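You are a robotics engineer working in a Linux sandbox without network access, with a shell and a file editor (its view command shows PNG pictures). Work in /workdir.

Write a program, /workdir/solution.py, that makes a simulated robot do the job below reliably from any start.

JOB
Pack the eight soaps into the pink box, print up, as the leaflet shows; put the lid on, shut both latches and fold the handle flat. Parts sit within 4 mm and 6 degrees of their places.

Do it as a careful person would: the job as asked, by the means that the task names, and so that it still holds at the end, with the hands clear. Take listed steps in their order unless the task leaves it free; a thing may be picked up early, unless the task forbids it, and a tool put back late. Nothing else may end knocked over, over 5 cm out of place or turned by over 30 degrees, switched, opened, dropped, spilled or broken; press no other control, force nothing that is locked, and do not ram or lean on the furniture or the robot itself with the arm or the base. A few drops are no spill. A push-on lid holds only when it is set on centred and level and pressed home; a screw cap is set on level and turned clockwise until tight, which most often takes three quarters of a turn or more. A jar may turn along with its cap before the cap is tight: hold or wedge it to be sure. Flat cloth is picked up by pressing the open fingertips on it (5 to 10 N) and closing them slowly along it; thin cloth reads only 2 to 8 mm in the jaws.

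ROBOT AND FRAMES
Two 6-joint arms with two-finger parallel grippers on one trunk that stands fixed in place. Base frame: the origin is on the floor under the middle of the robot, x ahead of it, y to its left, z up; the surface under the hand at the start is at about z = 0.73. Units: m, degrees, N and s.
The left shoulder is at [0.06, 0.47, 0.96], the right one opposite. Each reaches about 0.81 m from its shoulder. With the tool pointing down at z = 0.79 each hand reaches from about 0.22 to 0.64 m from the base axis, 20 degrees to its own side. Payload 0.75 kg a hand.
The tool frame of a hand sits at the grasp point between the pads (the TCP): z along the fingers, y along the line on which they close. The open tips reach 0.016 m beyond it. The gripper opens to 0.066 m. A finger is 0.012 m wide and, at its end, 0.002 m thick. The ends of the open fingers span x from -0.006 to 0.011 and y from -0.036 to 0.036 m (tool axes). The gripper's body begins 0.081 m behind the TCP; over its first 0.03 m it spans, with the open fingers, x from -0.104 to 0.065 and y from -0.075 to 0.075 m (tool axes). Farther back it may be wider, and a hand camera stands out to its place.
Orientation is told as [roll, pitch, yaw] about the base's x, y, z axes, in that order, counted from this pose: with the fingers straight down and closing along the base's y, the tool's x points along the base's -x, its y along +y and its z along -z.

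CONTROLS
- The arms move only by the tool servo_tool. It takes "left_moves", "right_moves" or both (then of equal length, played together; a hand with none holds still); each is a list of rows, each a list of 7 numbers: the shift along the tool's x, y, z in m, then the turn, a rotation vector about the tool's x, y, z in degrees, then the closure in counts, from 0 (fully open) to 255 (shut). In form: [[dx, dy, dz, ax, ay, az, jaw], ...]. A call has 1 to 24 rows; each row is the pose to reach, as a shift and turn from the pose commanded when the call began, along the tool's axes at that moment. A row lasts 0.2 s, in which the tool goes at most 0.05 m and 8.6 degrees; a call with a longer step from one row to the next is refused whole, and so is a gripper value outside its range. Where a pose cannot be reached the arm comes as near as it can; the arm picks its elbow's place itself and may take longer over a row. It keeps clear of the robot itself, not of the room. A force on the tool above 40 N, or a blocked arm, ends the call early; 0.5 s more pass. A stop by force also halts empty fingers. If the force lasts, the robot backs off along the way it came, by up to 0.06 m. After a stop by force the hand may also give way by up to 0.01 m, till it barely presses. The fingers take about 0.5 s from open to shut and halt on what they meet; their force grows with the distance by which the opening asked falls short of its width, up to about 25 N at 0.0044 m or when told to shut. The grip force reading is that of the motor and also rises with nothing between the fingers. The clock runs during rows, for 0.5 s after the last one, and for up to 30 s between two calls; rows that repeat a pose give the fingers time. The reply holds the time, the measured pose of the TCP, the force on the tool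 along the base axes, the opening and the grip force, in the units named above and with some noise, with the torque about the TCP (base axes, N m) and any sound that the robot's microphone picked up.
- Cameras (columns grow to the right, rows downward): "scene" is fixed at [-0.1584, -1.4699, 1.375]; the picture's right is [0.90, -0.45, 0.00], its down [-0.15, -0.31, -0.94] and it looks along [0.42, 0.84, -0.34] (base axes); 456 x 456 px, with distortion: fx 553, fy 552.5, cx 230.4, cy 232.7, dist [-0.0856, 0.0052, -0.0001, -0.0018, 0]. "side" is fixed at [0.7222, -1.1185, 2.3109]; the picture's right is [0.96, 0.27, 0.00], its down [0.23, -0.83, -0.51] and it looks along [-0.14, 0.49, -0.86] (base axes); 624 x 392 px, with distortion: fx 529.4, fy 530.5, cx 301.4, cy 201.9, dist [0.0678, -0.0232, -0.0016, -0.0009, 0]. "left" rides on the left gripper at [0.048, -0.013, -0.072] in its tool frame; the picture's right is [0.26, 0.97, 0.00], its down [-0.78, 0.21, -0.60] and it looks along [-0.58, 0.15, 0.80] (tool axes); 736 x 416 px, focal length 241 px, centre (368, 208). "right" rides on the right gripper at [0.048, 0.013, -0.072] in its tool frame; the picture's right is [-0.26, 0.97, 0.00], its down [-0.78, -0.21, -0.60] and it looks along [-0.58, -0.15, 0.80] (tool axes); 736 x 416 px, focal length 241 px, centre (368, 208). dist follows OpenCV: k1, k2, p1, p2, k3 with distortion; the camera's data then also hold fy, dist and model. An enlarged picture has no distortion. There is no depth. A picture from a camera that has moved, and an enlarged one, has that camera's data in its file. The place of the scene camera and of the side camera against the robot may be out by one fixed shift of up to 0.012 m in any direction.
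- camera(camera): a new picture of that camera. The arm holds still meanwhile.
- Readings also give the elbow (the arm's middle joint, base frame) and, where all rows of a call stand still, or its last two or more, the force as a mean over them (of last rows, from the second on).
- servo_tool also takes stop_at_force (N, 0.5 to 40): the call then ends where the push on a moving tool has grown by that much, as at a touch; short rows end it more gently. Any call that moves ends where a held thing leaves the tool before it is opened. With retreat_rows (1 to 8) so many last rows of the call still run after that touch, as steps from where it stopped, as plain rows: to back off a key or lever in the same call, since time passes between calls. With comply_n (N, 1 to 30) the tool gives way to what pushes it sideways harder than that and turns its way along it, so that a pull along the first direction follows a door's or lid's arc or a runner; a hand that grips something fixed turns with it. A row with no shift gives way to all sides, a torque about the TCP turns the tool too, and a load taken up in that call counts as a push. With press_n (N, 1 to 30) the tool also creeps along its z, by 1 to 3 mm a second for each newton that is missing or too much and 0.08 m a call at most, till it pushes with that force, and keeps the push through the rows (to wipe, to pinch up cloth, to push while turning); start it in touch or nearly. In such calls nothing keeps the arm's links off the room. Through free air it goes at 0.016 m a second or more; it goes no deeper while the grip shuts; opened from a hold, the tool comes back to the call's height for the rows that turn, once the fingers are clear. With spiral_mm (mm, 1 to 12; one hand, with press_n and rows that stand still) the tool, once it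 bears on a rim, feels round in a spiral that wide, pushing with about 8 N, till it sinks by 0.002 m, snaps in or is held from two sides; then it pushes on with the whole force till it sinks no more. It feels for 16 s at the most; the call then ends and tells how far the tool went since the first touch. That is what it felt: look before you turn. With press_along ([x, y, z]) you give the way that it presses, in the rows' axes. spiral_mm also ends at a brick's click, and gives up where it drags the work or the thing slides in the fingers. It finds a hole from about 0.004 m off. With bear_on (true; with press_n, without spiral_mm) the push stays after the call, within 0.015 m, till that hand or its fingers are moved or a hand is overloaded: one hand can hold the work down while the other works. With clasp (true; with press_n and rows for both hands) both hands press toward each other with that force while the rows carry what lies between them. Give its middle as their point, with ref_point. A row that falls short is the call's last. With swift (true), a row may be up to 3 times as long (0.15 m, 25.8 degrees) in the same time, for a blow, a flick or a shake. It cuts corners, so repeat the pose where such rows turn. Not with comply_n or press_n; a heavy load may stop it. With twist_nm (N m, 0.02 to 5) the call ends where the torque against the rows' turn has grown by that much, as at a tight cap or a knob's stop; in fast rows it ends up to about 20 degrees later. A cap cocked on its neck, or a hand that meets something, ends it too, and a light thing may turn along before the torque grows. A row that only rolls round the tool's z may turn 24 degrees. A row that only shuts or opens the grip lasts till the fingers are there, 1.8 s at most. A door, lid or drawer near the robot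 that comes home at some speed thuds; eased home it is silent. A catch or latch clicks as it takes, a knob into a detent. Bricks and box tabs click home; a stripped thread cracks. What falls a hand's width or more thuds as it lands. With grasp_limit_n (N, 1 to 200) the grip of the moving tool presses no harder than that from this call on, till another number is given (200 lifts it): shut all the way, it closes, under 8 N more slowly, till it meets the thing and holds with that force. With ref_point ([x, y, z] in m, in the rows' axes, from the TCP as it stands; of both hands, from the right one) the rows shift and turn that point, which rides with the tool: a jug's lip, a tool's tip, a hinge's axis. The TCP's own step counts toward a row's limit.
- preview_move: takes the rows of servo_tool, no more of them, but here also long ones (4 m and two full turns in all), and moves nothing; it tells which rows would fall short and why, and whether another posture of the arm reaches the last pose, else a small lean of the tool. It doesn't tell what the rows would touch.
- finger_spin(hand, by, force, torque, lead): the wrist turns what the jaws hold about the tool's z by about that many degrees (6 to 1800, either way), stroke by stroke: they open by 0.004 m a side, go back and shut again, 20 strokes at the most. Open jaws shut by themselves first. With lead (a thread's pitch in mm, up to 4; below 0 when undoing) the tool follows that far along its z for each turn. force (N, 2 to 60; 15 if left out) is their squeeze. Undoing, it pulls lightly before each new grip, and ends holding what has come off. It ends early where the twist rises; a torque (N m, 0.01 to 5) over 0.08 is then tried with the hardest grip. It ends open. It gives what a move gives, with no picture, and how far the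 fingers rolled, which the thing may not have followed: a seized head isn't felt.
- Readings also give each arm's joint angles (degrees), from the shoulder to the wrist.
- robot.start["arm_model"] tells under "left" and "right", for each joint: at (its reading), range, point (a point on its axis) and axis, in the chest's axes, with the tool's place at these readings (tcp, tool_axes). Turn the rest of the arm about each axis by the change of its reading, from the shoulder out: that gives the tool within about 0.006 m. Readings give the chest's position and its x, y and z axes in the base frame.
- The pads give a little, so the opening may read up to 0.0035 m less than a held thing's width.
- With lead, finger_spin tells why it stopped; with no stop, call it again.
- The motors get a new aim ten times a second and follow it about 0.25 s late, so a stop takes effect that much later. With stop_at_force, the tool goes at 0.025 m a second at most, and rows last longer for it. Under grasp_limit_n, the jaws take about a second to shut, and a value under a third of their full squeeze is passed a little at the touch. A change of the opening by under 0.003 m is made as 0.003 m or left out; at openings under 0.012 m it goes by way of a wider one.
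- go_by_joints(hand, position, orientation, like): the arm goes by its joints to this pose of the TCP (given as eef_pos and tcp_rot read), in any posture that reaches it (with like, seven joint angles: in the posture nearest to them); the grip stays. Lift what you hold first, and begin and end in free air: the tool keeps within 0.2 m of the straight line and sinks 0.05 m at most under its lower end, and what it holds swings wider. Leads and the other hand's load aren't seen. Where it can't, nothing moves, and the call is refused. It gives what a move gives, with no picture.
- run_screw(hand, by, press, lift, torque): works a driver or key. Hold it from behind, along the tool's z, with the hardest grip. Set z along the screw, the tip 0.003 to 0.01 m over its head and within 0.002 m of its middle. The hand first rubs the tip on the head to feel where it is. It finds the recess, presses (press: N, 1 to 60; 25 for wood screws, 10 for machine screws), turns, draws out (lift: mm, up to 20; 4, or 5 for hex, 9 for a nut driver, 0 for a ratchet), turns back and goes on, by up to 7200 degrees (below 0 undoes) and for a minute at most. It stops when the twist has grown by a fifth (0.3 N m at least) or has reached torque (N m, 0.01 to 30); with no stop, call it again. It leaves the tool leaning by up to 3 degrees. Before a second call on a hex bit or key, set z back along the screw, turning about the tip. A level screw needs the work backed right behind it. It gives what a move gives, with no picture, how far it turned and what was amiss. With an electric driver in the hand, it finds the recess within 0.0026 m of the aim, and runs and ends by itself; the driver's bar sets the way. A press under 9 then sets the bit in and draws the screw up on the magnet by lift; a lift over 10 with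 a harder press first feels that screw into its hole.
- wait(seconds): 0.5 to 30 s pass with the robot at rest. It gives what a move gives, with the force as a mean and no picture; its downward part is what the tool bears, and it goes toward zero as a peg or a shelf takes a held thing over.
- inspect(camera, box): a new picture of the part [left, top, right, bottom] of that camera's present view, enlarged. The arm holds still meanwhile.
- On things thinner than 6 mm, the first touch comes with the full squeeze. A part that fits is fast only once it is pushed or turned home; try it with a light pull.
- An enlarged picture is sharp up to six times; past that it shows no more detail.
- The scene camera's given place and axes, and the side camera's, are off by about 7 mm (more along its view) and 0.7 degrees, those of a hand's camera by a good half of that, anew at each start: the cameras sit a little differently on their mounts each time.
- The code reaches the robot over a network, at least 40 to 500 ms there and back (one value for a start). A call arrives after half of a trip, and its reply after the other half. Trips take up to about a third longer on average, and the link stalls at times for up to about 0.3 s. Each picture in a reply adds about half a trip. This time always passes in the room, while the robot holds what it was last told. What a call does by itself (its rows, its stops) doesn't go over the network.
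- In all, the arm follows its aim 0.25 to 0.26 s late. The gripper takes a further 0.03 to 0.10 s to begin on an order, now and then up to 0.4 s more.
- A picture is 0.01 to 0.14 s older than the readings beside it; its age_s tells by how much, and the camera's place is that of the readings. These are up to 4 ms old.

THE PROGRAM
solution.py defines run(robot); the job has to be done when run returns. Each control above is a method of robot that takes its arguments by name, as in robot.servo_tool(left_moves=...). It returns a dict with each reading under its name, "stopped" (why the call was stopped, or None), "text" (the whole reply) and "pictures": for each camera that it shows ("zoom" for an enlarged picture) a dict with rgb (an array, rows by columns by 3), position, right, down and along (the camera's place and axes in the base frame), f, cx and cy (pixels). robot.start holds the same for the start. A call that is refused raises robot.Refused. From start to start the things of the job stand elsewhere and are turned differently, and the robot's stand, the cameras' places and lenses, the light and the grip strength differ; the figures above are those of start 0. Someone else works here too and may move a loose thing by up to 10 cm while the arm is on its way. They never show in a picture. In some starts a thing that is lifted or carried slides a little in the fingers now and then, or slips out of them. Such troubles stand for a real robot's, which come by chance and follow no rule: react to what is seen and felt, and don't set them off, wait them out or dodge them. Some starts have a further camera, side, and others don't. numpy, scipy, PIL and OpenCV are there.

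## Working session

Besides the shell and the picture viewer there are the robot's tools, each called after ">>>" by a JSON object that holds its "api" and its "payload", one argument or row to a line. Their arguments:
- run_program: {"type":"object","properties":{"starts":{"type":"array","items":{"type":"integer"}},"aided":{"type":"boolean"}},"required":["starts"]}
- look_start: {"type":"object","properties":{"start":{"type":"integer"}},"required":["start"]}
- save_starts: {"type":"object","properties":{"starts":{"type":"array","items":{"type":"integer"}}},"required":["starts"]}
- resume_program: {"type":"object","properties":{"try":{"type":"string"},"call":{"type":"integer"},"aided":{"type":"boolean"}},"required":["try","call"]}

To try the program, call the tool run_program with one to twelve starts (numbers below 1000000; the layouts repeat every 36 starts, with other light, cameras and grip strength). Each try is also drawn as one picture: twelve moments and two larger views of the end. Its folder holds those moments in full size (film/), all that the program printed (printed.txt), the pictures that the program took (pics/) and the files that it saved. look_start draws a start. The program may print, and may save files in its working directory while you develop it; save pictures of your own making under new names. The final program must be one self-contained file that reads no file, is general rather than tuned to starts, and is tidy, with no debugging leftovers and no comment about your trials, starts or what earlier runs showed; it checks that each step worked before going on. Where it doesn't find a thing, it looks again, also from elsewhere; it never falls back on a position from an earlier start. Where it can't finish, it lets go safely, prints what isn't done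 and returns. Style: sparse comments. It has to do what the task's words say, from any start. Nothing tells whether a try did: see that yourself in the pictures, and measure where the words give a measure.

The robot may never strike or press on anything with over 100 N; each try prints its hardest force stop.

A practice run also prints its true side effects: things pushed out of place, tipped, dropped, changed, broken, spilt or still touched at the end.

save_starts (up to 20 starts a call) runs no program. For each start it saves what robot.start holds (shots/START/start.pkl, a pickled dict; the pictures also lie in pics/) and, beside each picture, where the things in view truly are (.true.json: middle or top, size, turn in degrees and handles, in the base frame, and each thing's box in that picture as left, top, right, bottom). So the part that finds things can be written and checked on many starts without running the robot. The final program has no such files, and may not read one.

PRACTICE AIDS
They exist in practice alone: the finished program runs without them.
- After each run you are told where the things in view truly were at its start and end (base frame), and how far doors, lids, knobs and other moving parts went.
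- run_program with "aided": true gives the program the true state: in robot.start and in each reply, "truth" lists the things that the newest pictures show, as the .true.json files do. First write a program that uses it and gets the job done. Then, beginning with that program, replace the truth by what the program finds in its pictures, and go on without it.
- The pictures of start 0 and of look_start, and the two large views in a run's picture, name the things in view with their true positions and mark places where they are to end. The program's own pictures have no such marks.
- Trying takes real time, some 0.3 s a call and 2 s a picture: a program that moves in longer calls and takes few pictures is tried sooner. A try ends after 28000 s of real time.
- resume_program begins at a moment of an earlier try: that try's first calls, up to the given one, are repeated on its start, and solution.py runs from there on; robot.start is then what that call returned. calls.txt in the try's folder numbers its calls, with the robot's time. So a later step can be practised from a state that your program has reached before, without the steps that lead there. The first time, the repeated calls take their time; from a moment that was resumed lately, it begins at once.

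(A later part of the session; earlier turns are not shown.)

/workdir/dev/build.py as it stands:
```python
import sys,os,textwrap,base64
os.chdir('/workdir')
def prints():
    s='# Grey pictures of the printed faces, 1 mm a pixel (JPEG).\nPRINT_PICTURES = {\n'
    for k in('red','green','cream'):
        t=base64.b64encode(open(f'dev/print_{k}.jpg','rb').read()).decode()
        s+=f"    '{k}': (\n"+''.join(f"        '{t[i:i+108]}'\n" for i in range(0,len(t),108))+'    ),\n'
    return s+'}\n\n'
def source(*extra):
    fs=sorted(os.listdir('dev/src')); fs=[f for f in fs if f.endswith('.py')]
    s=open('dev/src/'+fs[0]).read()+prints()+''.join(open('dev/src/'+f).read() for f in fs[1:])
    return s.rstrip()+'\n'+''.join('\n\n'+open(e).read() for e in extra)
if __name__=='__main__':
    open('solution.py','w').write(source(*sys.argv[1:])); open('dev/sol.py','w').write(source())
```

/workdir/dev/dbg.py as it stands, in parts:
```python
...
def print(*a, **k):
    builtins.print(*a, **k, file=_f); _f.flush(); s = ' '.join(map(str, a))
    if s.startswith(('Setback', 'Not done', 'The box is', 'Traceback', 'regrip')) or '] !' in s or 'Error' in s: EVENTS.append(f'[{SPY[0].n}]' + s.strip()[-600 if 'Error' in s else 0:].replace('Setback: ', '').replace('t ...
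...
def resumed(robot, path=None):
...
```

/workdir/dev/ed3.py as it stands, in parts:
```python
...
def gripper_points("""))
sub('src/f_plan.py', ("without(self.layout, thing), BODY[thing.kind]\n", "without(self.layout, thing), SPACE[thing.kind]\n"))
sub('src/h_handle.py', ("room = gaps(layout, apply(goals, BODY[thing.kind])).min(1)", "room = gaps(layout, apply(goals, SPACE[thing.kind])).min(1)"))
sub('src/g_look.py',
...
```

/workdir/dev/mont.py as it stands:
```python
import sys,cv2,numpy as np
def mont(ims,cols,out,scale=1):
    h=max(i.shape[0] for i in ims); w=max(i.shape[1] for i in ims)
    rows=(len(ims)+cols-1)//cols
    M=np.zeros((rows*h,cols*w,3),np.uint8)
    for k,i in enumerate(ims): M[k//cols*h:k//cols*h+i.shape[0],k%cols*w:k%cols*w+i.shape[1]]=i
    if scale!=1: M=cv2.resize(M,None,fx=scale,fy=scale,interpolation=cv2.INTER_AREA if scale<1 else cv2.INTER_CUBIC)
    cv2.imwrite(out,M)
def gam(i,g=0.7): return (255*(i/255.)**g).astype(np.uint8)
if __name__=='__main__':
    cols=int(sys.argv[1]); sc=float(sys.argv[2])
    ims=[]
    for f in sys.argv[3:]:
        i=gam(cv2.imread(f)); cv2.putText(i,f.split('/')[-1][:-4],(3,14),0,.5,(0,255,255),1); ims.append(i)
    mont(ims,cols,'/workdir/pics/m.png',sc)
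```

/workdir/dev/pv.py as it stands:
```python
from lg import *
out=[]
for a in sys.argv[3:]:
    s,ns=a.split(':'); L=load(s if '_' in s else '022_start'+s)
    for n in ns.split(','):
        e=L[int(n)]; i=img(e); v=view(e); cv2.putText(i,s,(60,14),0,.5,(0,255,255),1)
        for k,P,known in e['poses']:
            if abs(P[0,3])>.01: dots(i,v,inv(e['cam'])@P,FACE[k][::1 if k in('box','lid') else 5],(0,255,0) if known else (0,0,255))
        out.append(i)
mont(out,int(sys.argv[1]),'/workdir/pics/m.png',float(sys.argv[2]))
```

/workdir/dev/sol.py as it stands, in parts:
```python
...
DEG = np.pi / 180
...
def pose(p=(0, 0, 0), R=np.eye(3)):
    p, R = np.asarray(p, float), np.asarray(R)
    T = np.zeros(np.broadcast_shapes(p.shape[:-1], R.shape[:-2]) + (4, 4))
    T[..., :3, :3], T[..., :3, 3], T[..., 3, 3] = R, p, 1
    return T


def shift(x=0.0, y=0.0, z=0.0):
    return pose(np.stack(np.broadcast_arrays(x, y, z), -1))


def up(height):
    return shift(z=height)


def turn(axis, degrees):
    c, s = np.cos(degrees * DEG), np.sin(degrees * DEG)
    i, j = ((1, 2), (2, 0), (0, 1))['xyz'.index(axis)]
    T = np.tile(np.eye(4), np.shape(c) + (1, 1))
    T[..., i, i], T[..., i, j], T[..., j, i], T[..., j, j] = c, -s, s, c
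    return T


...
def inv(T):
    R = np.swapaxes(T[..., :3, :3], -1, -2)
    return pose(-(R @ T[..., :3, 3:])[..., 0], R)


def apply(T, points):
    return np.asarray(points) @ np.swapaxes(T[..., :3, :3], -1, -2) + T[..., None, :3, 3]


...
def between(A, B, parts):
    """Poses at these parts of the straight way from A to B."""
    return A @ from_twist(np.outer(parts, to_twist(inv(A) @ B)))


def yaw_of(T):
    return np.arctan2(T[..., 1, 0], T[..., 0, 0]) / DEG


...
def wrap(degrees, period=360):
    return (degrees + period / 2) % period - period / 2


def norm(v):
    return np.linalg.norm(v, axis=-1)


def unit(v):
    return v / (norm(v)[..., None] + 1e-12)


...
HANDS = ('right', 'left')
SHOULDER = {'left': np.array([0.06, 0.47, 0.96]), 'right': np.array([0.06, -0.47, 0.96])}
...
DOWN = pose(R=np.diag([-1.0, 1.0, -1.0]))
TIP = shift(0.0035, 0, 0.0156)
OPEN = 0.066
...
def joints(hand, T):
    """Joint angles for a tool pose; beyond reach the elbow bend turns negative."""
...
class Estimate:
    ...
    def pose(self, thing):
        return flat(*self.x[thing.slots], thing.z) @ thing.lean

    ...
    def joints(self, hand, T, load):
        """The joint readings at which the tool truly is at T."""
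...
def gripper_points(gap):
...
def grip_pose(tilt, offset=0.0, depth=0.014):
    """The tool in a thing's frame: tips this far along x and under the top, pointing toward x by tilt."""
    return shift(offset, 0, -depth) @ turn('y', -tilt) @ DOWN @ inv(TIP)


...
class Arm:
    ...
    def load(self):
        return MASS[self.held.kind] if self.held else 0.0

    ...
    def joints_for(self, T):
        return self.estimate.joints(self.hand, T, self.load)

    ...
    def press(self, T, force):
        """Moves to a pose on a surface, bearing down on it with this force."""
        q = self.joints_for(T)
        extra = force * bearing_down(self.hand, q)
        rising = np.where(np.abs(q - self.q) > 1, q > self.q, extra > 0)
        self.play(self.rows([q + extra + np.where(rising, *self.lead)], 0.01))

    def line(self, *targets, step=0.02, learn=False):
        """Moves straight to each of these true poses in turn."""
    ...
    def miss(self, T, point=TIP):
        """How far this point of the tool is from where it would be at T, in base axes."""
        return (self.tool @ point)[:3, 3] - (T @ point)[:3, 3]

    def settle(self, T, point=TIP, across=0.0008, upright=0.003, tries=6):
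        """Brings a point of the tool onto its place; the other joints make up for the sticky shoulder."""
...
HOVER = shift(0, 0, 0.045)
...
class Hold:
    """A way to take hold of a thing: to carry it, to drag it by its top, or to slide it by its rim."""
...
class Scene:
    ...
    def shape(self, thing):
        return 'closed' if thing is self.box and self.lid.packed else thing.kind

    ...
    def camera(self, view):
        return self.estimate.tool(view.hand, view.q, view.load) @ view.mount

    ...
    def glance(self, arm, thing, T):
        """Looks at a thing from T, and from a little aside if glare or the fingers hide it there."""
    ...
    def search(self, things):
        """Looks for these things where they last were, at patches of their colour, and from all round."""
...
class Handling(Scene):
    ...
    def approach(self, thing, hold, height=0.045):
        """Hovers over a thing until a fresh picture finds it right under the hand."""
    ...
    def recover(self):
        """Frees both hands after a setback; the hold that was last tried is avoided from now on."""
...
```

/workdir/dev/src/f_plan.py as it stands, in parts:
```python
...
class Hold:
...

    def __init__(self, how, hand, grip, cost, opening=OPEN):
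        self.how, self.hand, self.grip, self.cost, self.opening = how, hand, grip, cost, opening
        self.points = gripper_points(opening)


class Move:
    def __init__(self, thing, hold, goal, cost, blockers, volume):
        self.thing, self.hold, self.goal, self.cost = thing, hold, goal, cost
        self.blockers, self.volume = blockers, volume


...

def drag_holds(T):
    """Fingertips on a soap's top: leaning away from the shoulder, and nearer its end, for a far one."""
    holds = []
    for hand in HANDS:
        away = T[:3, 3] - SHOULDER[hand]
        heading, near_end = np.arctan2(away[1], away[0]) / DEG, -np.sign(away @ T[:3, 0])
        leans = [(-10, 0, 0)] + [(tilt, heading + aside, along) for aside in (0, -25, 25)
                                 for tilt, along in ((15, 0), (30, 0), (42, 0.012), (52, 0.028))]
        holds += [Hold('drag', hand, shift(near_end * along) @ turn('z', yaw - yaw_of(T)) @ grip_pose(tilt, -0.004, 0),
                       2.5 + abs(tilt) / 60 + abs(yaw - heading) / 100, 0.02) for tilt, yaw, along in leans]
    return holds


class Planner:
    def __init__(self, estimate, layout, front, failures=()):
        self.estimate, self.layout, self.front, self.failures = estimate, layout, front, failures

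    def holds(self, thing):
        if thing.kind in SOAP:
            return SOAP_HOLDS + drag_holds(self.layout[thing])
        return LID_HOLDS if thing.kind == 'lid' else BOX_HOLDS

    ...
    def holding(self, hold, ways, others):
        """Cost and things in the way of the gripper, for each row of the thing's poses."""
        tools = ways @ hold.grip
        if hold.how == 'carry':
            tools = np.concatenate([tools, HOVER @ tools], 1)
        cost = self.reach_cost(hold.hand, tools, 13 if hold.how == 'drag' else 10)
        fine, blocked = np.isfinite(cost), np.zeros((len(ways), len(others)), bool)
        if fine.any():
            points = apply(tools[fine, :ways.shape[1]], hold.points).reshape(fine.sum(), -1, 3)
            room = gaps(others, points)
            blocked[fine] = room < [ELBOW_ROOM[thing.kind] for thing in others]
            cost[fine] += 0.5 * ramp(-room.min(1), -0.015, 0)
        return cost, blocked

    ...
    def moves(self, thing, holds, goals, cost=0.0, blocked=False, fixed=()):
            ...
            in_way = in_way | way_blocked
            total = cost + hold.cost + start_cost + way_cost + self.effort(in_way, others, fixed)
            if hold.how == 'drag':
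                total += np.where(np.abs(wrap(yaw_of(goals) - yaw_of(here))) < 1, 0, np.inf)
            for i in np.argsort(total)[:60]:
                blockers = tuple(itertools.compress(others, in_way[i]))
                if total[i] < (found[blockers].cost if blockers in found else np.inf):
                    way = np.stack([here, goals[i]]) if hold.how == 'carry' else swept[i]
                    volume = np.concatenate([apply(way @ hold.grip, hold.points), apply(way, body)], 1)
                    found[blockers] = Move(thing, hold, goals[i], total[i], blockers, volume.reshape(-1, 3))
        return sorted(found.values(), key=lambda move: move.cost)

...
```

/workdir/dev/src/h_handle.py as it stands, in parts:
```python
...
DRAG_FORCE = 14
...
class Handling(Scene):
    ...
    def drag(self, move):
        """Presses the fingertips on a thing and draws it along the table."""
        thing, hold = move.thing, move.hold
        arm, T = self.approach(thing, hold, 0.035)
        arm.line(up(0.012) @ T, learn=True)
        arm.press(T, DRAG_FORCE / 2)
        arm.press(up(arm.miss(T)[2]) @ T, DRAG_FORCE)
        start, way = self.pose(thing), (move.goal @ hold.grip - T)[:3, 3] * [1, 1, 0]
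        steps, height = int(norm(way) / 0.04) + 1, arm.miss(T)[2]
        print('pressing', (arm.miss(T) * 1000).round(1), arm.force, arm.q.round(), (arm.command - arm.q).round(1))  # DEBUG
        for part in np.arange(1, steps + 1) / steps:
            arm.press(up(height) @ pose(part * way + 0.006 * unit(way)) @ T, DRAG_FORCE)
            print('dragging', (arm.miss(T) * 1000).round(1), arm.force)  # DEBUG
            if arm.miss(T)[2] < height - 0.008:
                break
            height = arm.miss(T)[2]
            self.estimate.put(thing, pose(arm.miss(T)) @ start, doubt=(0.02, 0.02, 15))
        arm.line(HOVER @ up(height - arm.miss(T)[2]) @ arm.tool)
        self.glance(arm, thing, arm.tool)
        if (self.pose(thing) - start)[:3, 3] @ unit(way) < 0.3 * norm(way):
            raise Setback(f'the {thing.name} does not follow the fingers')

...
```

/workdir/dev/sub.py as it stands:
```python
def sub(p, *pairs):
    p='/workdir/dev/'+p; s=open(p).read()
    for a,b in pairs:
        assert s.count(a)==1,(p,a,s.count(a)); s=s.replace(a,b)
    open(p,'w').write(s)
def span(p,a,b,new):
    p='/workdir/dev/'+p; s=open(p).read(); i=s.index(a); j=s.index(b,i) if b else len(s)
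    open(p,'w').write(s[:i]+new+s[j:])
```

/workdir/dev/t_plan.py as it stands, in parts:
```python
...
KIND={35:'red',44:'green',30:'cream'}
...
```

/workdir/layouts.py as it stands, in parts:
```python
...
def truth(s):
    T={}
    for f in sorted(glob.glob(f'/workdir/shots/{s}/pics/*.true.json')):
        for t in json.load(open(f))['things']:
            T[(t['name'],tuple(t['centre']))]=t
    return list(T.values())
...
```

```bash
cd /workdir/runs && grep -n -E "move|pressing|dragging|Setback|!" 024_start104/log.txt | cut -c1-200 | head -70; echo; grep -n -E "move|pressing|dragging|Setback|!" 024_start119/log.txt | cut -c1-200 | head -70
```

```text
10:move box slide right [ 0.553 -0.303] [ 0.44 -0.28] 98.0
32:move red carry left [0.299 0.221] [0.39 0.  ] 90.0
56:move red carry left [0.479 0.035] [ 0.37 -0.02] -60.0
74:move red drag left [ 0.61  -0.007] [ 0.41  -0.027] -83.0
76:pressing [-1.7 -1.5  5.1] [ 3.9 -4.1 22.3] [-47.  16.  45.  64.  27. -81.] [ 0.  -3.5  1.8 -1.4  0.4  0.6]
77:dragging [-48.8   8.6 -29.3] [ 6.4 -4.7  2.8]
79:Setback: the red soap does not follow the fingers
80:move red drag left [ 0.61  -0.007] [ 0.41  -0.027] -83.0
82:pressing [-4.3 -3.9  5.4] [ 3.8 -1.7 24.6] [-32.  15.  42. -58.  31.  77.] [ 0.1 -3.6  2.   2.2  0.1  0.2]
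83:dragging [-53.9   5.1 -29.4] [1.7 1.6 4.5]
85:Setback: the red soap does not follow the fingers
86:move red drag left [ 0.615 -0.007] [ 0.415 -0.027] -87.0
88:pressing [-1.7 -3.   5. ] [ 3.2 -4.4 21.5] [-47.  15.  42.  61.  27. -77.] [-0.  -3.5  1.9 -0.7  0.4 -0.3]
89:dragging [-46.8   5.1 -29.6] [ 5.2 -5.2  2.4]
91:Setback: the red soap does not follow the fingers
92:move red drag left [ 0.615 -0.007] [ 0.415 -0.027] -88.0
94:pressing [-1.8 -3.8  5.1] [ 3.1 -2.8 23.2] [-32.  13.  39. -56.  31.  75.] [ 0.1 -3.4  1.9  2.1  0.5 -0.1]
95:dragging [-53.    2.6 -29.2] [2.9 1.4 4.1]
97:Setback: the red soap does not follow the fingers
98:move red drag left [ 0.618 -0.008] [ 0.418 -0.028] -90.0
100:pressing [-2.5 -3.2  5.1] [ 1.4 -0.9 23.1] [-47.  14.  40.  59.  28. -75.] [ 0.2 -3.3  2.2 -0.7  0.1 -0.6]
101:dragging [-46.4   6.6 -29.2] [ 6.1 -5.6  2.1]
103:Setback: the red soap does not follow the fingers
104:move red drag left [ 0.619 -0.008] [ 0.419 -0.028] -91.0
106:pressing [-3.   0.4  5. ] [ 3.9 -4.3 22.4] [-46.  15.  41.  60.  27. -76.] [ 0.  -3.4  1.9 -1.2  0.5 -0.1]
107:dragging [-49.4  11.3 -29.3] [ 6.1 -3.8  1.4]
109:Setback: the red soap does not follow the fingers

11:move red carry right [ 0.518 -0.053] [ 0.43 -0.55] 90.0
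15:move red carry right [ 0.431 -0.548] [ 0.43 -0.59] 90.0
19:move cream carry left [0.506 0.094] [0.51 0.33] 0.0
23:move red drag right [ 0.608 -0.087] [0.448 0.053] -88.0
25:pressing [-2.9 -0.5  3.7] [10.3  7.6 23.2] [35. 23. 46. -0. 39.  3.] [-0.3 -3.2  2.1 -0.1  1.7 -0.2]
26:dragging [-29.2  15.1   3.3] [ 6.4  0.8 16.5]
27:dragging [-46.7  35.6   3.5] [ 9.5 -0.9 26. ]
28:dragging [-75.9  58.8   3.3] [11.6  1.7 25.2]
29:dragging [-101.3   80.5    3.3] [ 7.6 -2.4 26. ]
30:dragging [-131.3  108.7    3.4] [-0.8 -9.2 21.2]
31:dragging [-158.4  132.4    3.1] [ 1.3 -7.  20.6]
33:move red drag right [ 0.688 -0.094] [0.528 0.046] 94.0
35:pressing [-1.4 -5.2  5.5] [ 2.7  0.9 26.5] [ 35.  15.  42. -58.  31.  78.] [-0.2 -3.4  2.7  1.2 -0.1  0.2]
36:dragging [-47.6  17.9 -28.2] [2.6 1.8 0.7]
38:Setback: the red soap does not follow the fingers
39:move red drag right [ 0.688 -0.095] [0.528 0.045] 94.0
41:pressing [-1.  -4.6  5.4] [ 1.8  0.8 28.4] [ 35.  15.  41. -57.  31.  77.] [-0.1 -3.6  2.9  0.6  0.1  1. ]
42:dragging [-47.7  15.9 -30. ] [3.9 3.  1.3]
44:Setback: the red soap does not follow the fingers
45:move red drag right [ 0.689 -0.095] [0.529 0.045] 95.0
47:pressing [-0.4 -6.9  5.1] [ 5.9  4.8 27.2] [ 35.  15.  41. -57.  31.  76.] [ 0.  -3.9  2.3  1.2  0.6 -0. ]
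48:dragging [-44.7  13.5 -29.7] [7.1 2.9 1.6]
50:Setback: the red soap does not follow the fingers
51:move green carry right [ 0.397 -0.133] [ 0.39 -0.75] 0.0
55:move red drag right [ 0.69  -0.095] [0.53  0.045] 95.0
57:pressing [ 0.6 -5.3  5.4] [ 1.7  2.7 23.1] [ 35.  14.  38. -55.  32.  74.] [ 0.1 -3.   2.   1.6  0.4 -0.3]
58:dragging [-40.   18.8 -17.5] [ 2.   0.1 -0.2]
60:Setback: the red soap does not follow the fingers
61:Setback: no room for the box
62:Setback: no room for the box
```

```bash
cd /workdir/dev && cat t35.py; cat lg.py; cat off.py; ls ../runs | tail -30
```

```text
from lg import *
import re
for d in sorted(glob.glob('/workdir/runs/022*')):
    r=os.path.basename(d); L=load(r); G=pickle.load(open(d+'/go.pkl','rb')); lines=open(d+'/log.txt').read().split('\n')
    for i,l in enumerate(lines):
        m=re.match(r'move (\w+) drag (\w+) \[(.*?)\] \[(.*?)\]',l)
        if not m or r[-3:] in('104','105'): continue
        n=int(re.match(r'\s*\[(\d+)',lines[i+1])[1]); a,b=(np.array(m[k].split(),float) for k in(3,4))
        g=[x for x in G if x['n']>n and x['step']==.01][:2]
        after=[e for k,e in L.items() if k>g[1]['n']]
        def near(e,p):
            s=[np.array(t['centre'][:2]) for t in e['truth'] if t['name']=='soap pack' and abs(t['size'][2]-SOAP[m[1]][2])<.002]
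            return min(s,key=lambda c:norm(c-p)) if s else np.zeros(2)
        p0=near(L[n],a); p1=near(after[0],p0+.8*(b-a))
        T=forward(m[2],g[0]['q']); T1=forward(m[2],g[1]['q'])
        print(r[-3:],n,m[1],m[2][0],'tilt',round(180-tilt_of(T)),'plan',((b-a)*1000).round(),'got',((p1-p0)*1000).round(),'tip',((T1@TIP-T@TIP)[:3,3]*1000).round(),'F',g[0]['force'],g[1]['force'])
import sys,os,pickle,glob,json
sys.path.insert(0,'/workdir/dev')
from sol import *
from mont import mont,gam
np.set_printoptions(suppress=True, precision=4, linewidth=170)
def rundir(r): return glob.glob(f'/workdir/runs/{r}*')[0]
def load(r):
    d=rundir(r); L=pickle.load(open(d+'/log.pkl','rb'))
    calls=[l.split() for l in open(d+'/calls.txt') if l[0].isdigit()]
    cams=[int(c[0]) for c in calls if c[3] in('camera','inspect')]
    files=sorted((f for f in glob.glob(d+'/pics/*.png') if not os.path.basename(f).startswith('000')),key=lambda f:int(os.path.basename(f).split('_')[0]))
    m=dict(zip(cams[::-1],files[::-1])); off=0
    off=cams[-1]-max(e['n'] for e in L) if int(calls[-1][0])>L[-1]['n']+60 else 0
    for e in L: e['file']=m.get(e['n']+off)
    return {e['n']:e for e in L}
def view(e):
    p=json.load(open(e['file'][:-3]+'json')); p['rgb']=cv2.imread(e['file'])[...,::-1]
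    v=View(p,e['balance']); v.hide_fingers(e['mount'],e['gap']); v.hand,v.q,v.load,v.mount=e['hand'],e['q'],e['load'],e['mount']
    return v
def img(e,g=0.7):
    i=gam(cv2.imread(e['file']),g); cv2.putText(i,str(e['n']),(3,14),0,.5,(0,255,255),1); return i
def dots(i,v,T,pts,c=(0,255,0)):
    P=apply(T,pts)
    for u in v.project(P[P[:,2]>0.01]):
        if np.abs(u).max()<3000: cv2.circle(i,tuple(np.round((u-.5)*16).astype(int)),12,c,-1,cv2.LINE_AA,4)
if __name__=='__main__':
    L=load(sys.argv[1]); mont([img(L[int(n)]) for n in sys.argv[4:]],int(sys.argv[2]),'/workdir/pics/m.png',float(sys.argv[3]))
from lg import *
import sol
class U(pickle.Unpickler):
    def find_class(s,m,n): return getattr(sol,n) if n in('Job','Arm','Thing','Estimate') else super().find_class(m,n)
def job_at(r,n):
    d=rundir(r); k=max(k for k in (int(os.path.basename(f)[1:-4]) for f in glob.glob(d+'/s*.pkl')) if k<=n)
    job=Job.__new__(Job); job.__dict__=U(open(f'{d}/s{k}.pkl','rb')).load(); job.pose=job.estimate.pose
    if 'platform' not in job.__dict__: job.platform=job.estimate.new_thing('platform'); job.patches=[]; job.failures=[]; job.attempted=[]
    for a in job.arms.values(): a.adrift=False
    e=load(r)[n]; arm=job.arms[e['hand']]; arm.q=arm.command=e['q']; arm.gap=e['gap']
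    for t,(k,P,known) in zip(job.things,e['poses']): job.estimate.x[t.slots]=P[0,3],P[1,3],yaw_of(P)
    return job,arm,e
019_start4
020_start4
021_start0
021_start21
021_start8
022_start101
022_start102
022_start103
022_start104
022_start105
022_start106
022_start107
022_start108
022_start109
022_start110
022_start111
022_start112
023_start107
024_start101
024_start104
024_start105
024_start106
024_start107
024_start110
024_start111
024_start113
024_start115
024_start119
024_start125
024_start131
```

```bash
cd /workdir/runs && grep -n -E "checkpoint|move" 024_start104/log.txt | head; grep -n -E "checkpoint|move" 024_start119/log.txt | head; sed -n 60,80p 024_start104/log.txt | cut -c1-150; head -5 024_start104/calls.txt; python - <<'E'
import pickle
L=pickle.load(open('/workdir/runs/024_start104/log.pkl','rb'))
print(L[-1]['truth'][:4])
E
```

```text
9:-- checkpoint 26 cpu 6 wall 54
10:move box slide right [ 0.553 -0.303] [ 0.44 -0.28] 98.0
22:-- checkpoint 62 cpu 16 wall 143
31:-- checkpoint 85 cpu 17 wall 172
32:move red carry left [0.299 0.221] [0.39 0.  ] 90.0
45:-- checkpoint 128 cpu 29 wall 266
55:-- checkpoint 155 cpu 30 wall 306
56:move red carry left [0.479 0.035] [ 0.37 -0.02] -60.0
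73:-- checkpoint 219 cpu 37 wall 394
74:move red drag left [ 0.61  -0.007] [ 0.41  -0.027] -83.0
10:-- checkpoint 30 cpu 6 wall 50
11:move red carry right [ 0.518 -0.053] [ 0.43 -0.55] 90.0
15:move red carry right [ 0.431 -0.548] [ 0.43 -0.59] 90.0
19:move cream carry left [0.506 0.094] [0.51 0.33] 0.0
23:move red drag right [ 0.608 -0.087] [0.448 0.053] -88.0
33:move red drag right [ 0.688 -0.094] [0.528 0.046] 94.0
39:move red drag right [ 0.688 -0.095] [0.528 0.045] 94.0
45:move red drag right [ 0.689 -0.095] [0.529 0.045] 95.0
51:move green carry right [ 0.397 -0.133] [ 0.39 -0.75] 0.0
55:move red drag right [ 0.69  -0.095] [0.53  0.045] 95.0
   [180] r sees r0.97  
   [188] r sees   tip in red [ -1.3   0.1 -14.7] [  -0.2   -0.  -179.8]
   [191] r sees   tip in red [ -1.2   0.1 -14.6] [  -0.3    0.1 -179.9]
placing [4. 0.] 0.0054
   [199] r sees   tip in red [ -1.3   0.1 -14.8] [  -0.    -0.1 -179.8]
settled [-1.5 -0.9  1.2] [-2.1  0.2  1.5]
   [206] r sees   tip in red [ -1.3   0.1 -14.8] [   0.     0.1 -179.8]
settled [-2.  -0.1  1.2] [-2.1  0.2  1.5]
   [214] r sees   tip in red [ -1.3   0.1 -14.8] [   0.     0.1 -179.8]
settled [ 1.  -0.6  0.5] [0.7 0.6 0.4]
   [216] r sees r0.92  
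   [219] r sees b0.91 r0.83 r0.78 g0.82  
PACKED 3 True True [-1.2 -0.5] -0.0 true (array([-2.4, -0.2, -0.5]), np.float64(0.0))
-- checkpoint 219 cpu 37 wall 394
move red drag left [ 0.61  -0.007] [ 0.41  -0.027] -83.0
   [222] l sees   
pressing [-1.7 -1.5  5.1] [ 3.9 -4.1 22.3] [-47.  16.  45.  64.  27. -81.] [ 0.  -3.5  1.8 -1.4  0.4  0.6]
dragging [-48.8   8.6 -29.3] [ 6.4 -4.7  2.8]
   [229] l sees   
Setback: the red soap does not follow the fingers
move red drag left [ 0.61  -0.007] [ 0.41  -0.027] -83.0
1 3.1 s servo_tool
2 5.2 s servo_tool
3 6.9 s servo_tool
4 7.1 s camera
5 8.8 s servo_tool
[{'name': 'storage box', 'centre': [0.445, -0.282, 0.805], 'size': [0.322, 0.19, 0.15], 'yaw': 97.0, 'tilt': 0, 'foot_top_z': [0.73, 0.88]}, {'name': 'soap pack', 'centre': [0.438, -0.211, 0.75], 'size': [0.113, 0.058, 0.035], 'yaw': 8.0, 'tilt': 0, 'foot_top_z': [0.733, 0.768]}, {'name': 'soap pack', 'centre': [0.456, -0.352, 0.785], 'size': [0.113, 0.058, 0.035], 'yaw': -173.0, 'tilt': 0, 'foot_top_z': [0.768, 0.803]}, {'name': 'soap pack', 'centre': [0.59, 0.228, 0.745], 'size': [0.113, 0.056, 0.03], 'yaw': 109.0, 'tilt': 0, 'foot_top_z': [0.73, 0.76]}]
```

```bash
cd /workdir && cat > dev/r7.py <<'E'
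def true_soap(job, p):
    job.robot.camera(camera='scene')
    s = [t for t in job.robot.truth if t['name'] == 'soap pack']
    t = min(s, key=lambda t: norm(np.array(t['centre'][:2]) - p[:2]))
    return t['centre'], t['yaw'], t['tilt']
@guarded
def run(robot):
    job = resumed(robot, '/workdir/runs/024_start104/s219.pkl')
    soap = min((s for s in job.soaps if not s.packed), key=lambda s: norm(job.pose(s)[:2, 3] - [0.61, -0.007]))
    for hand, tilt, aside, roll, along in (('left', 50, -25, 0, -0.008), ('left', 42, 0, 0, -0.008), ('right', 45, 0, 90, 0.0), ('right', 38, 0, 0, 0.008), ('left', 45, 0, -90, 0), ('right', 50, 25, 90, 0), ('right', 45, 0, 0, 0), ('right', 35, 0, 0, 0)):
        T = job.pose(soap); away = T[:3, 3] - SHOULDER[hand]; heading = np.arctan2(away[1], away[0]) / DEG + aside
        gap = 0.043 * np.cos(tilt * DEG) if roll else 0.02
        grip = turn('z', heading - yaw_of(T)) @ shift(-along) @ turn('y', -tilt) @ DOWN @ turn('z', roll)
        tip = TIP @ shift(0, np.sign(grip[2, 1]) * gap / 2) if roll else TIP
        hold = Hold('drag', hand, grip @ inv(tip), 1, gap)
        print('=== variant', hand, tilt, aside, roll, along, job.arms[hand].joints_for(T @ hold.grip).round())
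        try:
            arm, T = job.approach(soap, hold, 0.035)
            arm.line(up(0.012) @ T, learn=True)
            arm.press(T, 7); arm.press(up(arm.miss(T)[2]) @ T, 14)
            p = job.pose(soap)[:3, 3]; height = arm.miss(T)[2]
            print('pressing', (arm.miss(T) * 1000).round(1), arm.force, arm.gap, true_soap(job, p))
            back = -unit(away * [1, 1, 0])
            for d in (0.01, 0.02, 0.01, -0.004):
                arm.press(up(height) @ pose(d * back) @ T, 14)
                print('dragging', d, (arm.miss(T) * 1000).round(1), arm.force, true_soap(job, p))
                if arm.miss(T)[2] < height - 0.006: break
            arm.line(HOVER @ up(height - arm.miss(T)[2]) @ arm.tool)
            job.glance(arm, soap, arm.tool)
        except Setback as e:
            print('Setback', e); job.recover(); job.search([soap])
E
python dev/build.py dev/dbg.py dev/r7.py
```

```text
(no output)
```

>>> {"api": "resume_program", "payload": {
  "try": "024_start104",
  "call": 219,
  "aided": true
}}

```text
start 104: the program ran to its end; ended at 560 s after 119 calls; force stops 0; side effects: none; picture: runs/025_start104/film.png
truly, at the start (base frame, m): storage box middle [0.555, -0.302, 0.805], turned 46.0 degrees; soap pack middle [0.305, 0.222, 0.747], turned -94.0 degrees; soap pack middle [0.486, 0.036, 0.747], turned -92.0 degrees; soap pack middle [0.59, 0.228, 0.745], turned 109.0 degrees; soap pack middle [0.295, -0.048, 0.752], turned -76.0 degrees; soap pack middle [0.47, 0.175, 0.752], turned -92.0 degrees; soap pack middle [0.392, -0.009, 0.747], turned -97.0 degrees; soap pack middle [0.616, -0.005, 0.747], turned -83.0 degrees; soap pack middle [0.392, 0.152, 0.745], turned -86.0 degrees; soap box lid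 middle [0.443, -0.609, 0.741], turned 3.0 degrees; pink box left latch middle [0.446, -0.414, 0.841], turned to 168.0 degrees (shut 0.0, open 168.0)
truly, at the end (base frame, m): storage box middle [0.445, -0.282, 0.805], turned 97.0 degrees; soap pack middle [0.438, -0.211, 0.75], turned 8.0 degrees; soap pack middle [0.456, -0.352, 0.785], turned -173.0 degrees; soap pack middle [0.59, 0.228, 0.745], turned 109.0 degrees; soap pack middle [0.445, -0.283, 0.755], turned 8.0 degrees; soap pack middle [0.47, 0.175, 0.752], turned -92.0 degrees; soap pack middle [0.454, -0.353, 0.75], turned -172.0 degrees; soap pack middle [0.597, -0.036, 0.747], turned -81.0 degrees; soap pack middle [0.392, 0.152, 0.745], turned -86.0 degrees; soap box lid middle [0.443, -0.609, 0.741], turned 3.0 degrees; leaflet middle [0.803, 0.134, 0.863], turned -91.0 degrees; pink box left latch middle [0.465, -0.437, 0.841], turned to 167.9 degrees (shut 0.0, open 168.0)
truly, parts that move: pink box left latch turns from 0 (shut) to 168 (open) degrees: 168 at the start, 167.9 to 168 on the way, 167.9 at the end; soap lid carry handle turns from 0 (shut) to 90 (open) degrees: 90 at the start, 90 to 90 on the way, 90 at the end
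[96]Setback something is in way at red soap; [100]Setback something is in way at red soap wall 413
```

```bash
cd /workdir/runs && cut -c1-170 025_start104/log.txt
```

```text
=== variant left 50 -25 0 -0.008 [-35.   5.  20. -39.  36.  55.]
   [4] l sees   
pressing [-17.5   7.1   5.2] [ 6.6 -3.5  2.7] 0.0201 ([0.616, -0.005, 0.747], -83.0, 0)
dragging 0.01 [-14.6   3.9   4.9] [ 3.7 -2.4 13. ] ([0.616, -0.005, 0.747], -83.0, 0)
dragging 0.02 [-21.2   9.9   4.7] [ 4.7 -3.1 15.7] ([0.616, -0.005, 0.747], -83.0, 0)
dragging 0.01 [-17.3   2.7   5.1] [-6.1  2.7 10.9] ([0.616, -0.005, 0.747], -83.0, 0)
dragging -0.004 [ 2.3 -8.3 54.8] [-4.9  3.1  1.5] ([0.616, -0.005, 0.747], -83.0, 0)
   [19] l sees   
=== variant left 42 0 0 -0.008 [-42.   6.  19.   3.  35.  -2.]
   [21] l sees   
pressing [-13.5   9.5  10.1] [ 1.3 -0.7  0.6] 0.0199 ([0.616, -0.005, 0.747], -83.0, 0)
dragging 0.01 [-13.5   9.1   4.4] [ 3.4 -1.9 13.8] ([0.618, -0.007, 0.747], -83.0, 0)
dragging 0.02 [-20.6  15.2   4.3] [ 7.6 -6.6  9.6] ([0.611, -0.001, 0.747], -82.0, 0)
dragging 0.01 [-17.3  12.5   3.9] [-7.3  6.5 20.3] ([0.614, -0.004, 0.747], -83.0, 0)
   [34] l sees r0.93  
=== variant right 45 0 90 0.0 [41. 18. 46.  1. 12. 90.]
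   [38] r sees r0.95  
pressing [-8.4  3.8 20.4] [ 9.1 10.7 25.3] 0.0263 ([0.609, -0.009, 0.748], -82.0, 1)
dragging 0.01 [-16.1  -9.1  20.9] [ 5.5  7.1 17.1] ([0.6, -0.022, 0.747], -83.0, 0)
dragging 0.02 [-21.1 -12.   20.3] [ 8.1  9.  25.9] ([0.597, -0.025, 0.749], -83.0, 3)
dragging 0.01 [-17.5 -10.7  20.5] [-9.7 -8.5 27. ] ([0.599, -0.024, 0.747], -83.0, 0)
dragging -0.004 [-6.5 -2.4 20.5] [-11.   -9.   26.8] ([0.61, -0.016, 0.747], -83.0, 0)
   [53] r sees r0.96  
=== variant right 38 0 0 0.008 [40. 19. 44. -1. 24.  1.]
   [57] r sees r0.93  
pressing [-10.7   6.3   2.9] [ 8.3 11.9 24.1] 0.0195 ([0.606, -0.022, 0.747], -82.0, 0)
dragging 0.01 [-16.8  -6.1   3.5] [ 5.6  7.7 14.5] ([0.6, -0.034, 0.747], -82.0, 0)
dragging 0.02 [-23.4 -14.3   3.4] [ 6.1  7.  14.4] ([0.594, -0.043, 0.747], -82.0, 0)
dragging 0.01 [-18.  -11.2   2.8] [-9.9 -7.5 24.7] ([0.599, -0.039, 0.747], -83.0, 0)
dragging -0.004 [-6.1 -2.5  3. ] [-10.1  -8.4  26.1] ([0.611, -0.031, 0.747], -83.0, 0)
   [73] r sees r0.94  
=== variant left 45 0 -90 0 [-43.  10.  31.   2.  23. -91.]
   [77] l sees r0.94  
pressing [-3.9  1.1 21.9] [ 8.2 -6.1 14.5] 0.0278 ([0.606, -0.034, 0.747], -81.0, 0)
dragging 0.01 [-11.2   7.5  22. ] [ 7.8 -7.1 15. ] ([0.599, -0.028, 0.747], -81.0, 0)
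dragging 0.02 [-19.1  14.   21.9] [ 7.9 -6.3 14.4] ([0.592, -0.021, 0.747], -81.0, 0)
dragging 0.01 [-14.5  10.2  21.7] [-11.4  10.8  28.8] ([0.595, -0.025, 0.747], -81.0, 0)
dragging -0.004 [-6.7  1.4 21.9] [-9.4  7.6 21.1] ([0.603, -0.033, 0.747], -81.0, 0)
   [92] l sees r0.95  
=== variant right 50 25 90 0 [32. 19. 53. 67. 22.  3.]
   [96] r sees r0.95  
Setback something is in the way at the red soap
=== variant right 45 0 0 0 [40. 23. 54. -3.  9.  3.]
   [100] r sees r0.92  
Setback something is in the way at the red soap
=== variant right 35 0 0 0 [40. 19. 41. -1. 29.  1.]
   [104] r sees r0.94  
pressing [-4.9 -2.2  2.8] [ 6.5  6.  23.1] 0.0199 ([0.6, -0.033, 0.747], -81.0, 0)
dragging 0.01 [-14.7 -10.6   3.6] [ 6.5  6.7 12.2] ([0.59, -0.041, 0.747], -81.0, 0)
dragging 0.02 [-22.3 -17.1   3.5] [ 7.2  5.9 11.7] ([0.582, -0.048, 0.747], -81.0, 0)
dragging 0.01 [-17.5 -13.2   2.8] [-9.7 -8.  25. ] ([0.587, -0.044, 0.747], -81.0, 0)
dragging -0.004 [-5.4 -4.3  2.7] [-9.9 -8.6 25.2] ([0.599, -0.035, 0.747], -81.0, 0)
   [119] r sees r0.95  
```

```bash
cd /workdir/dev && cat t_plan.py; ls ../shots | wc -l
```

```text
import sys,pickle,time; sys.path[:0]=['/workdir/dev','/workdir']
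from sol import *; from layouts import truth
KIND={35:'red',44:'green',30:'cream'}
def world(s):
    E=Estimate(); L={}
    for t in truth(s):
        k={'soap pack':KIND.get(round(t.get('size',[0,0,0])[2]*1000)),'storage box':'box','soap box lid':'lid'}.get(t['name'])
        if k: th=E.new_thing(k); L[th]=flat(t['centre'][0]+.008,t['centre'][1],t['yaw'],th.z)
    front=min(apply(T,BODY[t.kind][:20] if t.kind=='box' else BODY[t.kind])[:,0].min() for t,T in L.items())
    back=max(apply(T,BODY[t.kind])[:,0].max() for t,T in L.items() if T[1,3]>-.1)
    L[E.new_thing('leaflet')]=flat(back+.012,.16,0)@LEANING
    L[E.new_thing('platform')]=np.eye(4)
    return E,L,front
if __name__=='__main__':
  for s in map(int,sys.argv[1:]):
    E,L,front=world(s); box=[t for t in L if t.kind=='box'][0]; log=[]; t0=time.time()
    def do(m):
        log.append(f'{m.thing.kind[0]}:{m.hold.how[0]}{m.hold.hand[0].upper()}'+(f'({m.goal[0,3]:.2f},{m.goal[1,3]:.2f},{yaw_of(m.goal):.0f})' if m.thing.kind in('box','lid') else '')); L[m.thing]=m.goal
    ok=True
    for i in range(10):
        P=Planner(E,L,front); g=P.places(box,np.arange(.38,.53,.02),np.arange(-.32,-.21,.02),[82,90,98,-82,-90,-98]); g=g[handy(shift(.015,-.012)@g)]
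        if handy(L[box]) and not any(P.stranded(t,box,L[box]) for t in L if t.kind in SOAP): break
        m=P.toward_box_place(box,g,12*norm(g[:,:2,3]-[.43,-.27])+np.abs(wrap(yaw_of(g)-95,180))/20)
        if m is None: ok=False; log.append('NOBOX'); break
        do(m)
    else: ok=False
    for k,grip in [('red',(15,.016,.013))]*2+[('green',(9,.007,.013))]+[(k,(0,0,.015)) for k in('red','red','green','cream','cream')]:
        if not ok: break
        for i in range(8):
            m=Planner(E,L,front).toward_pick([t for t in L if t.kind==k],either_way('carry',['right'],[(grip_pose(*grip),1)]),[box])
            if m is None: ok=False; log.append('NO'+k); break
            if m.goal is None: log.append(k.upper()[0]+'!'); del L[m.thing]; break
            do(m)
        else: ok=False
    for i in range(8):
        if not ok: break
        m=Planner(E,L,front).toward_pick([t for t in L if t.kind=='lid'],LID_HOLDS,[box])
        if m is None: ok=False; log.append('NOLID'); break
        if m.goal is None: break
        do(m)
    print(s,ok,f'{time.time()-t0:.0f}s',' '.join(log),flush=True)
36
```

```bash
cd /workdir/dev && cat > t41.py <<'E'
from t_plan import *
rows=[]
for s in range(36):
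    for t in truth(s):
        if t['name']=='soap pack':
            p=np.array(t['centre']); d={h:norm((p-SHOULDER[h])[:2]) for h in HANDS}; h=min(d,key=d.get); a=p-SHOULDER[h]
            if d[h]>0.66: rows.append((round(d[h],3),s,KIND[round(t['size'][2]*1000)],h,p[:2].tolist(),round(wrap(t['yaw']-np.arctan2(a[1],a[0])/DEG,180))))
for r in sorted(rows,reverse=True): print(r)
for tilt in (30,36,41,45,49,53,57):
  for rise in (13,11.5):
    for d in np.arange(.8,.6,-.002):
        T=shift(.06+d,-.47,.765)@grip_pose(tilt,0,0); q=joints('right',T)
        if q[1]>rise and q[2]>15: print(tilt,rise,round(d,3),q.round()); break
E
python t41.py
```

```text
(np.float64(0.724), 32, 'red', 'right', [0.616, -0.006], 57)
(np.float64(0.723), 11, 'red', 'right', [0.68, -0.099], 63)
(np.float64(0.709), 31, 'red', 'left', [0.641, 0.063], -29)
(np.float64(0.705), 15, 'red', 'left', [0.628, 0.052], -67)
(np.float64(0.704), 11, 'cream', 'left', [0.695, 0.166], -81)
(np.float64(0.703), 19, 'cream', 'left', [0.695, 0.169], -50)
(np.float64(0.701), 10, 'red', 'left', [0.599, 0.022], 0)
(np.float64(0.7), 0, 'red', 'left', [0.612, 0.039], -37)
(np.float64(0.699), 26, 'red', 'left', [0.588, 0.012], -32)
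(np.float64(0.696), 4, 'red', 'left', [0.581, 0.008], -61)
(np.float64(0.693), 28, 'red', 'right', [0.699, -0.201], 68)
(np.float64(0.691), 13, 'red', 'left', [0.592, 0.029], -49)
(np.float64(0.687), 9, 'red', 'right', [0.578, -0.018], 16)
(np.float64(0.685), 6, 'red', 'left', [0.597, 0.044], -30)
(np.float64(0.68), 23, 'red', 'left', [0.572, 0.023], 0)
(np.float64(0.677), 30, 'red', 'right', [0.595, -0.055], 36)
(np.float64(0.676), 7, 'red', 'right', [0.565, -0.021], -59)
(np.float64(0.675), 21, 'red', 'right', [0.583, -0.043], -39)
(np.float64(0.669), 27, 'red', 'left', [0.586, 0.057], -34)
(np.float64(0.669), 8, 'red', 'right', [0.547, -0.012], -54)
(np.float64(0.665), 3, 'red', 'left', [0.535, 0.004], -60)
(np.float64(0.664), 24, 'red', 'left', [0.566, 0.04], -44)
(np.float64(0.661), 28, 'red', 'left', [0.57, 0.049], 80)
(np.float64(0.661), 11, 'red', 'right', [0.601, -0.091], 56)
30 13 0.692 [ 0. 13. 28.  0. 45.  0.]
30 11.5 0.696 [ 0. 12. 25.  0. 47.  0.]
36 13 0.708 [ 0. 13. 31.  0. 37.  0.]
36 11.5 0.712 [ 0. 12. 28.  0. 38.  0.]
41 13 0.72 [ 0. 13. 32.  0. 30.  0.]
41 11.5 0.724 [ 0. 12. 29.  0. 31.  0.]
45 13 0.726 [ 0. 13. 35.  0. 23.  0.]
45 11.5 0.732 [ 0. 12. 31.  0. 25.  0.]
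49 13 0.732 [ 0. 13. 37.  0. 17.  0.]
49 11.5 0.738 [ 0. 12. 34.  0. 19.  0.]
53 13 0.736 [ 0. 14. 40.  0. 10.  0.]
53 11.5 0.742 [ 0. 12. 37.  0. 12.  0.]
57 13 0.74 [ 0. 13. 42.  0.  4.  0.]
57 11.5 0.746 [ 0. 12. 39.  0.  6.  0.]
```

```bash
cd /workdir/dev && cp -r src src_024 && cat sub.py && python - <<'E'
from sub import *
sub('src/f_plan.py',
('''    def __init__(self, how, hand, grip, cost, opening=OPEN):
        self.how, self.hand, self.grip, self.cost, self.opening = how, hand, grip, cost, opening
        self.points = gripper_points(opening)
''','''    def __init__(self, how, hand, grip, cost, opening=OPEN, last_grip=None):
        self.how, self.hand, self.grip, self.cost, self.opening = how, hand, grip, cost, opening
        self.points, self.last_grip = gripper_points(opening), grip if last_grip is None else last_grip

    def grips(self, count):
        return between(self.grip, self.last_grip, np.linspace(0, 1, count))
'''),
('tools = ways @ hold.grip\n','tools = ways @ hold.grips(ways.shape[1])\n'),
('apply(way @ hold.grip, hold.points), apply(way, body)','apply(way @ hold.grips(len(way)), hold.points), apply(way, body)'))
span('src/f_plan.py','def drag_holds(T):','class Planner:','''def drag_holds(T):
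    """Fingertips on a soap's top. For a far one they lean and take its near end, then straighten on the way."""
    holds = []
    for hand, aside in itertools.product(HANDS, (0, -25, 25)):
        away = unit(apply(inv(T), [SHOULDER[hand]])[0] * [-1, -1, 0])
        heading = turn('z', np.arctan2(away[1], away[0]) / DEG + aside)
        # Leaning by over 42 degrees, the tips only hold with their broad side.
        for tilt, nearer, roll in ((-10, 0, 0), (15, 0, 0), (30, 0, 0), (37, 0.02, 0), (41, 0.05, 0), (48, 0.05, 90)):
            spot = pose(np.clip(-nearer * away, [-0.028, -0.003, 0], [0.028, 0.003, 0])) @ heading @ shift(-0.004)
            first, last = spot @ turn('y', -np.array([tilt, min(tilt, 22)])) @ DOWN @ turn('z', roll) @ inv(TIP)
            holds.append(Hold('drag', hand, first, 2.5 + (abs(tilt) + roll / 2) / 60 + abs(aside) / 100, 0 if roll else 0.02, last))
    return holds


''')
sub('src/h_handle.py',
('''        arm.line(up(0.012) @ T, learn=True)
        arm.press(T''','''        arm.line(up(0.012) @ T, learn=True)
        arm.settle(up(0.012) @ T, across=0.002, tries=3)
        arm.press(T'''),
('''(move.goal @ hold.grip - T)[:3, 3] * [1, 1, 0]''','''(move.goal - self.pose(thing))[:3, 3] * [1, 1, 0]'''),
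('''        for part in np.arange(1, steps + 1) / steps:
            arm.press(up(height) @ pose(part * way + 0.006 * unit(way)) @ T, DRAG_FORCE)
''','''        for part, grip in zip(np.arange(1, steps + 1) / steps, hold.grips(steps + 1)[1:]):
            arm.press(up(height) @ pose(part * way + 0.006 * unit(way)) @ start @ grip, DRAG_FORCE)
'''))
E
cd .. && python dev/build.py dev/dbg.py dev/r1.py; cd dev; (for s in 11 32 31 15 19 28; do python t_plan.py $s & done; wait); cut -c1-140 ../runs/024_start106/log.txt | head -70; nproc
```

```text
def sub(p, *pairs):
    p='/workdir/dev/'+p; s=open(p).read()
    for a,b in pairs:
        assert s.count(a)==1,(p,a,s.count(a)); s=s.replace(a,b)
    open(p,'w').write(s)
def span(p,a,b,new):
    p='/workdir/dev/'+p; s=open(p).read(); i=s.index(a); j=s.index(b,i) if b else len(s)
    open(p,'w').write(s[:i]+new+s[j:])
19 True 127s b:sR(0.44,-0.26,-82) g:cL r:cL R! r:cL R! g:cL G! r:dL R! l:cR(0.53,-0.62,114) r:dR R! g:cL G! c:cL C! c:dL c:cL C!
32 True 128s b:sR(0.44,-0.28,98) R! r:cL R! G! r:cL R! r:dL R! g:cL G! c:cL C! c:cL C!
15 True 154s r:cR b:sR(0.46,-0.24,98) R! R! G! r:cL R! r:dL r:cL R! g:cL G! c:cL C! c:dL c:cL C!
31 True 162s c:cR l:cR(0.46,-0.57,-13) b:sR(0.44,-0.26,-82) c:cR r:cL R! r:cL R! g:cL G! r:cL R! r:dL r:cL R! g:cL G! C! c:cL C!
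11 False 168s r:cR c:cL r:dR g:cR b:sR(0.63,-0.37,168) g:cR l:cR(0.54,-0.70,-118) r:cL r:dR b:sR(0.44,-0.28,-82)
28 True 179s g:cR b:sR(0.42,-0.28,-82) r:cL R! r:cL R! G! r:dL R! r:dR R! g:cL G! c:cL C! c:dL c:cL C!
   [7] r sees l0.93  
   [9] r sees b0.92 r0.95 r0.94 r0.91 c0.89  
   [12] r sees b0.97 r0.94  
   [14] r sees b0.93 r0.93 r0.90 g0.93 c0.92  
   [16] r sees l1.00  
   [23] l sees b1.00 r0.88 r0.89 g0.97 c0.97  
   [25] l sees r0.81 r0.87 r0.89 g0.92 c0.92 r0.89 c0.94  
   [27] l sees b1.00 r0.93 r0.90 g0.96 c0.97  
   [29] l sees r0.91 c0.96  
   [31] l sees r0.82 r0.87 r0.89 r0.90 g0.91 c0.92 c0.95  
   [33] l sees r0.89 r0.88 g0.95 c0.94 c0.97  
   [35] l sees r0.91 c0.96  
   [38] r sees b0.96 r0.95  
   [40] r sees b0.90 r0.96 g0.95  
   [42] r sees r0.95  
   [44] r sees l1.00  
   [46] r sees l1.00  
   [48] r sees l1.00  
   [51] l sees r0.84 r0.88 g0.94 c0.96  
   [53] l sees r0.88 r0.85 g0.96 c0.95  
   [55] l sees r0.94  
   [58] r sees b0.92 r0.90  
   [60] r sees b0.92  
   [62] r sees   
   [64] r sees   
   [66] r sees   
   [68] r sees l1.00  
Setback: not found: green soap
   [74] r sees b0.91 l0.97  
   [77] r sees b0.96 r0.94  
   [79] r sees b0.94 r0.93 r0.90  
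   [81] r sees l1.00  
   [88] l sees b0.96 r0.87 r0.87 g0.96 c0.96  
   [90] l sees r0.81 r0.87 r0.89 r0.90 g0.91 c0.92 c0.94  
   [92] l sees b1.00 r0.93 r0.91 g0.96 c0.97  
   [94] l sees r0.81 r0.86 r0.90 r0.89 g0.92 c0.92 c0.94  
   [96] l sees r0.88 r0.88 g0.95 c0.93 c0.97  
   [98] l sees r0.91 c0.96  
   [101] r sees b0.96 r0.95  
   [103] r sees b0.91 r0.96 g0.95  
   [105] r sees r0.95  
   [107] r sees l1.00  
   [109] r sees l1.00  
   [111] r sees l1.00  
   [114] l sees r0.84 r0.88 g0.94 c0.96  
   [116] l sees r0.87 r0.86 g0.96 c0.95  
   [118] l sees r0.93  
   [121] r sees b0.93 r0.90  
   [123] r sees b0.95  
   [125] r sees   
   [127] r sees   
   [129] r sees   
   [131] r sees l1.00  
Setback: not found: green soap
   [137] r sees b0.89 l0.96  
   [139] r sees b0.97 r0.94  
   [141] r sees b0.95 r0.93 r0.90  
   [143] r sees l1.00  
   [150] l sees b0.96 r0.86 r0.88 g0.96 c0.96  
   [152] l sees r0.81 r0.88 r0.89 r0.89 g0.91 c0.92 c0.94  
   [154] l sees b1.00 r0.93 r0.91 g0.96 c0.97  
   [156] l sees r0.81 r0.87 r0.89 r0.90 g0.91 c0.92 c0.95  
   [158] l sees r0.89 r0.88 g0.95 c0.93 c0.97  
   [160] l sees r0.91 c0.96  
   [163] r sees b0.94 r0.95  
   [165] r sees b0.89 r0.96 g0.95  
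   [167] r sees r0.95  
   [169] r sees l1.00  
   [171] r sees l1.00  
   [173] r sees l1.00  
2
```

```bash
cd /workdir/dev && python pv.py 2 0.9 024_start106:9,25,38,31,40,58; python - <<'E'
from t_plan import *
for t in truth(106%36): print(t['name'],t['centre'],t.get('yaw'),t.get('size'))
E
```

```text
storage box [0.392, -0.137, 0.805] -90.0 [0.322, 0.19, 0.15]
soap pack [0.223, 0.287, 0.747] -82.0 [0.113, 0.058, 0.035]
soap pack [0.433, 0.104, 0.747] -90.0 [0.113, 0.058, 0.035]
soap pack [0.539, 0.306, 0.745] -75.0 [0.113, 0.056, 0.03]
soap pack [0.241, -0.072, 0.752] -82.0 [0.121, 0.06, 0.044]
soap pack [0.43, 0.249, 0.752] -82.0 [0.121, 0.06, 0.044]
soap pack [0.271, 0.117, 0.747] 129.0 [0.113, 0.058, 0.035]
soap pack [0.542, 0.127, 0.747] -108.0 [0.113, 0.058, 0.035]
soap pack [0.322, 0.263, 0.745] -98.0 [0.113, 0.056, 0.03]
soap box lid [0.536, -0.511, 0.741] 138.0 [0.322, 0.2, 0.021]
pink box left latch [0.392, 0.019, 0.841] None None
pink box right latch [0.393, -0.293, 0.841] None None
```

View /workdir/dev/pics/m.png

```text
The path /workdir/dev/pics/m.png does not exist. Please provide a valid path.
```

```bash
ls /workdir/pics/m.png
```

```text
/workdir/pics/m.png
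```

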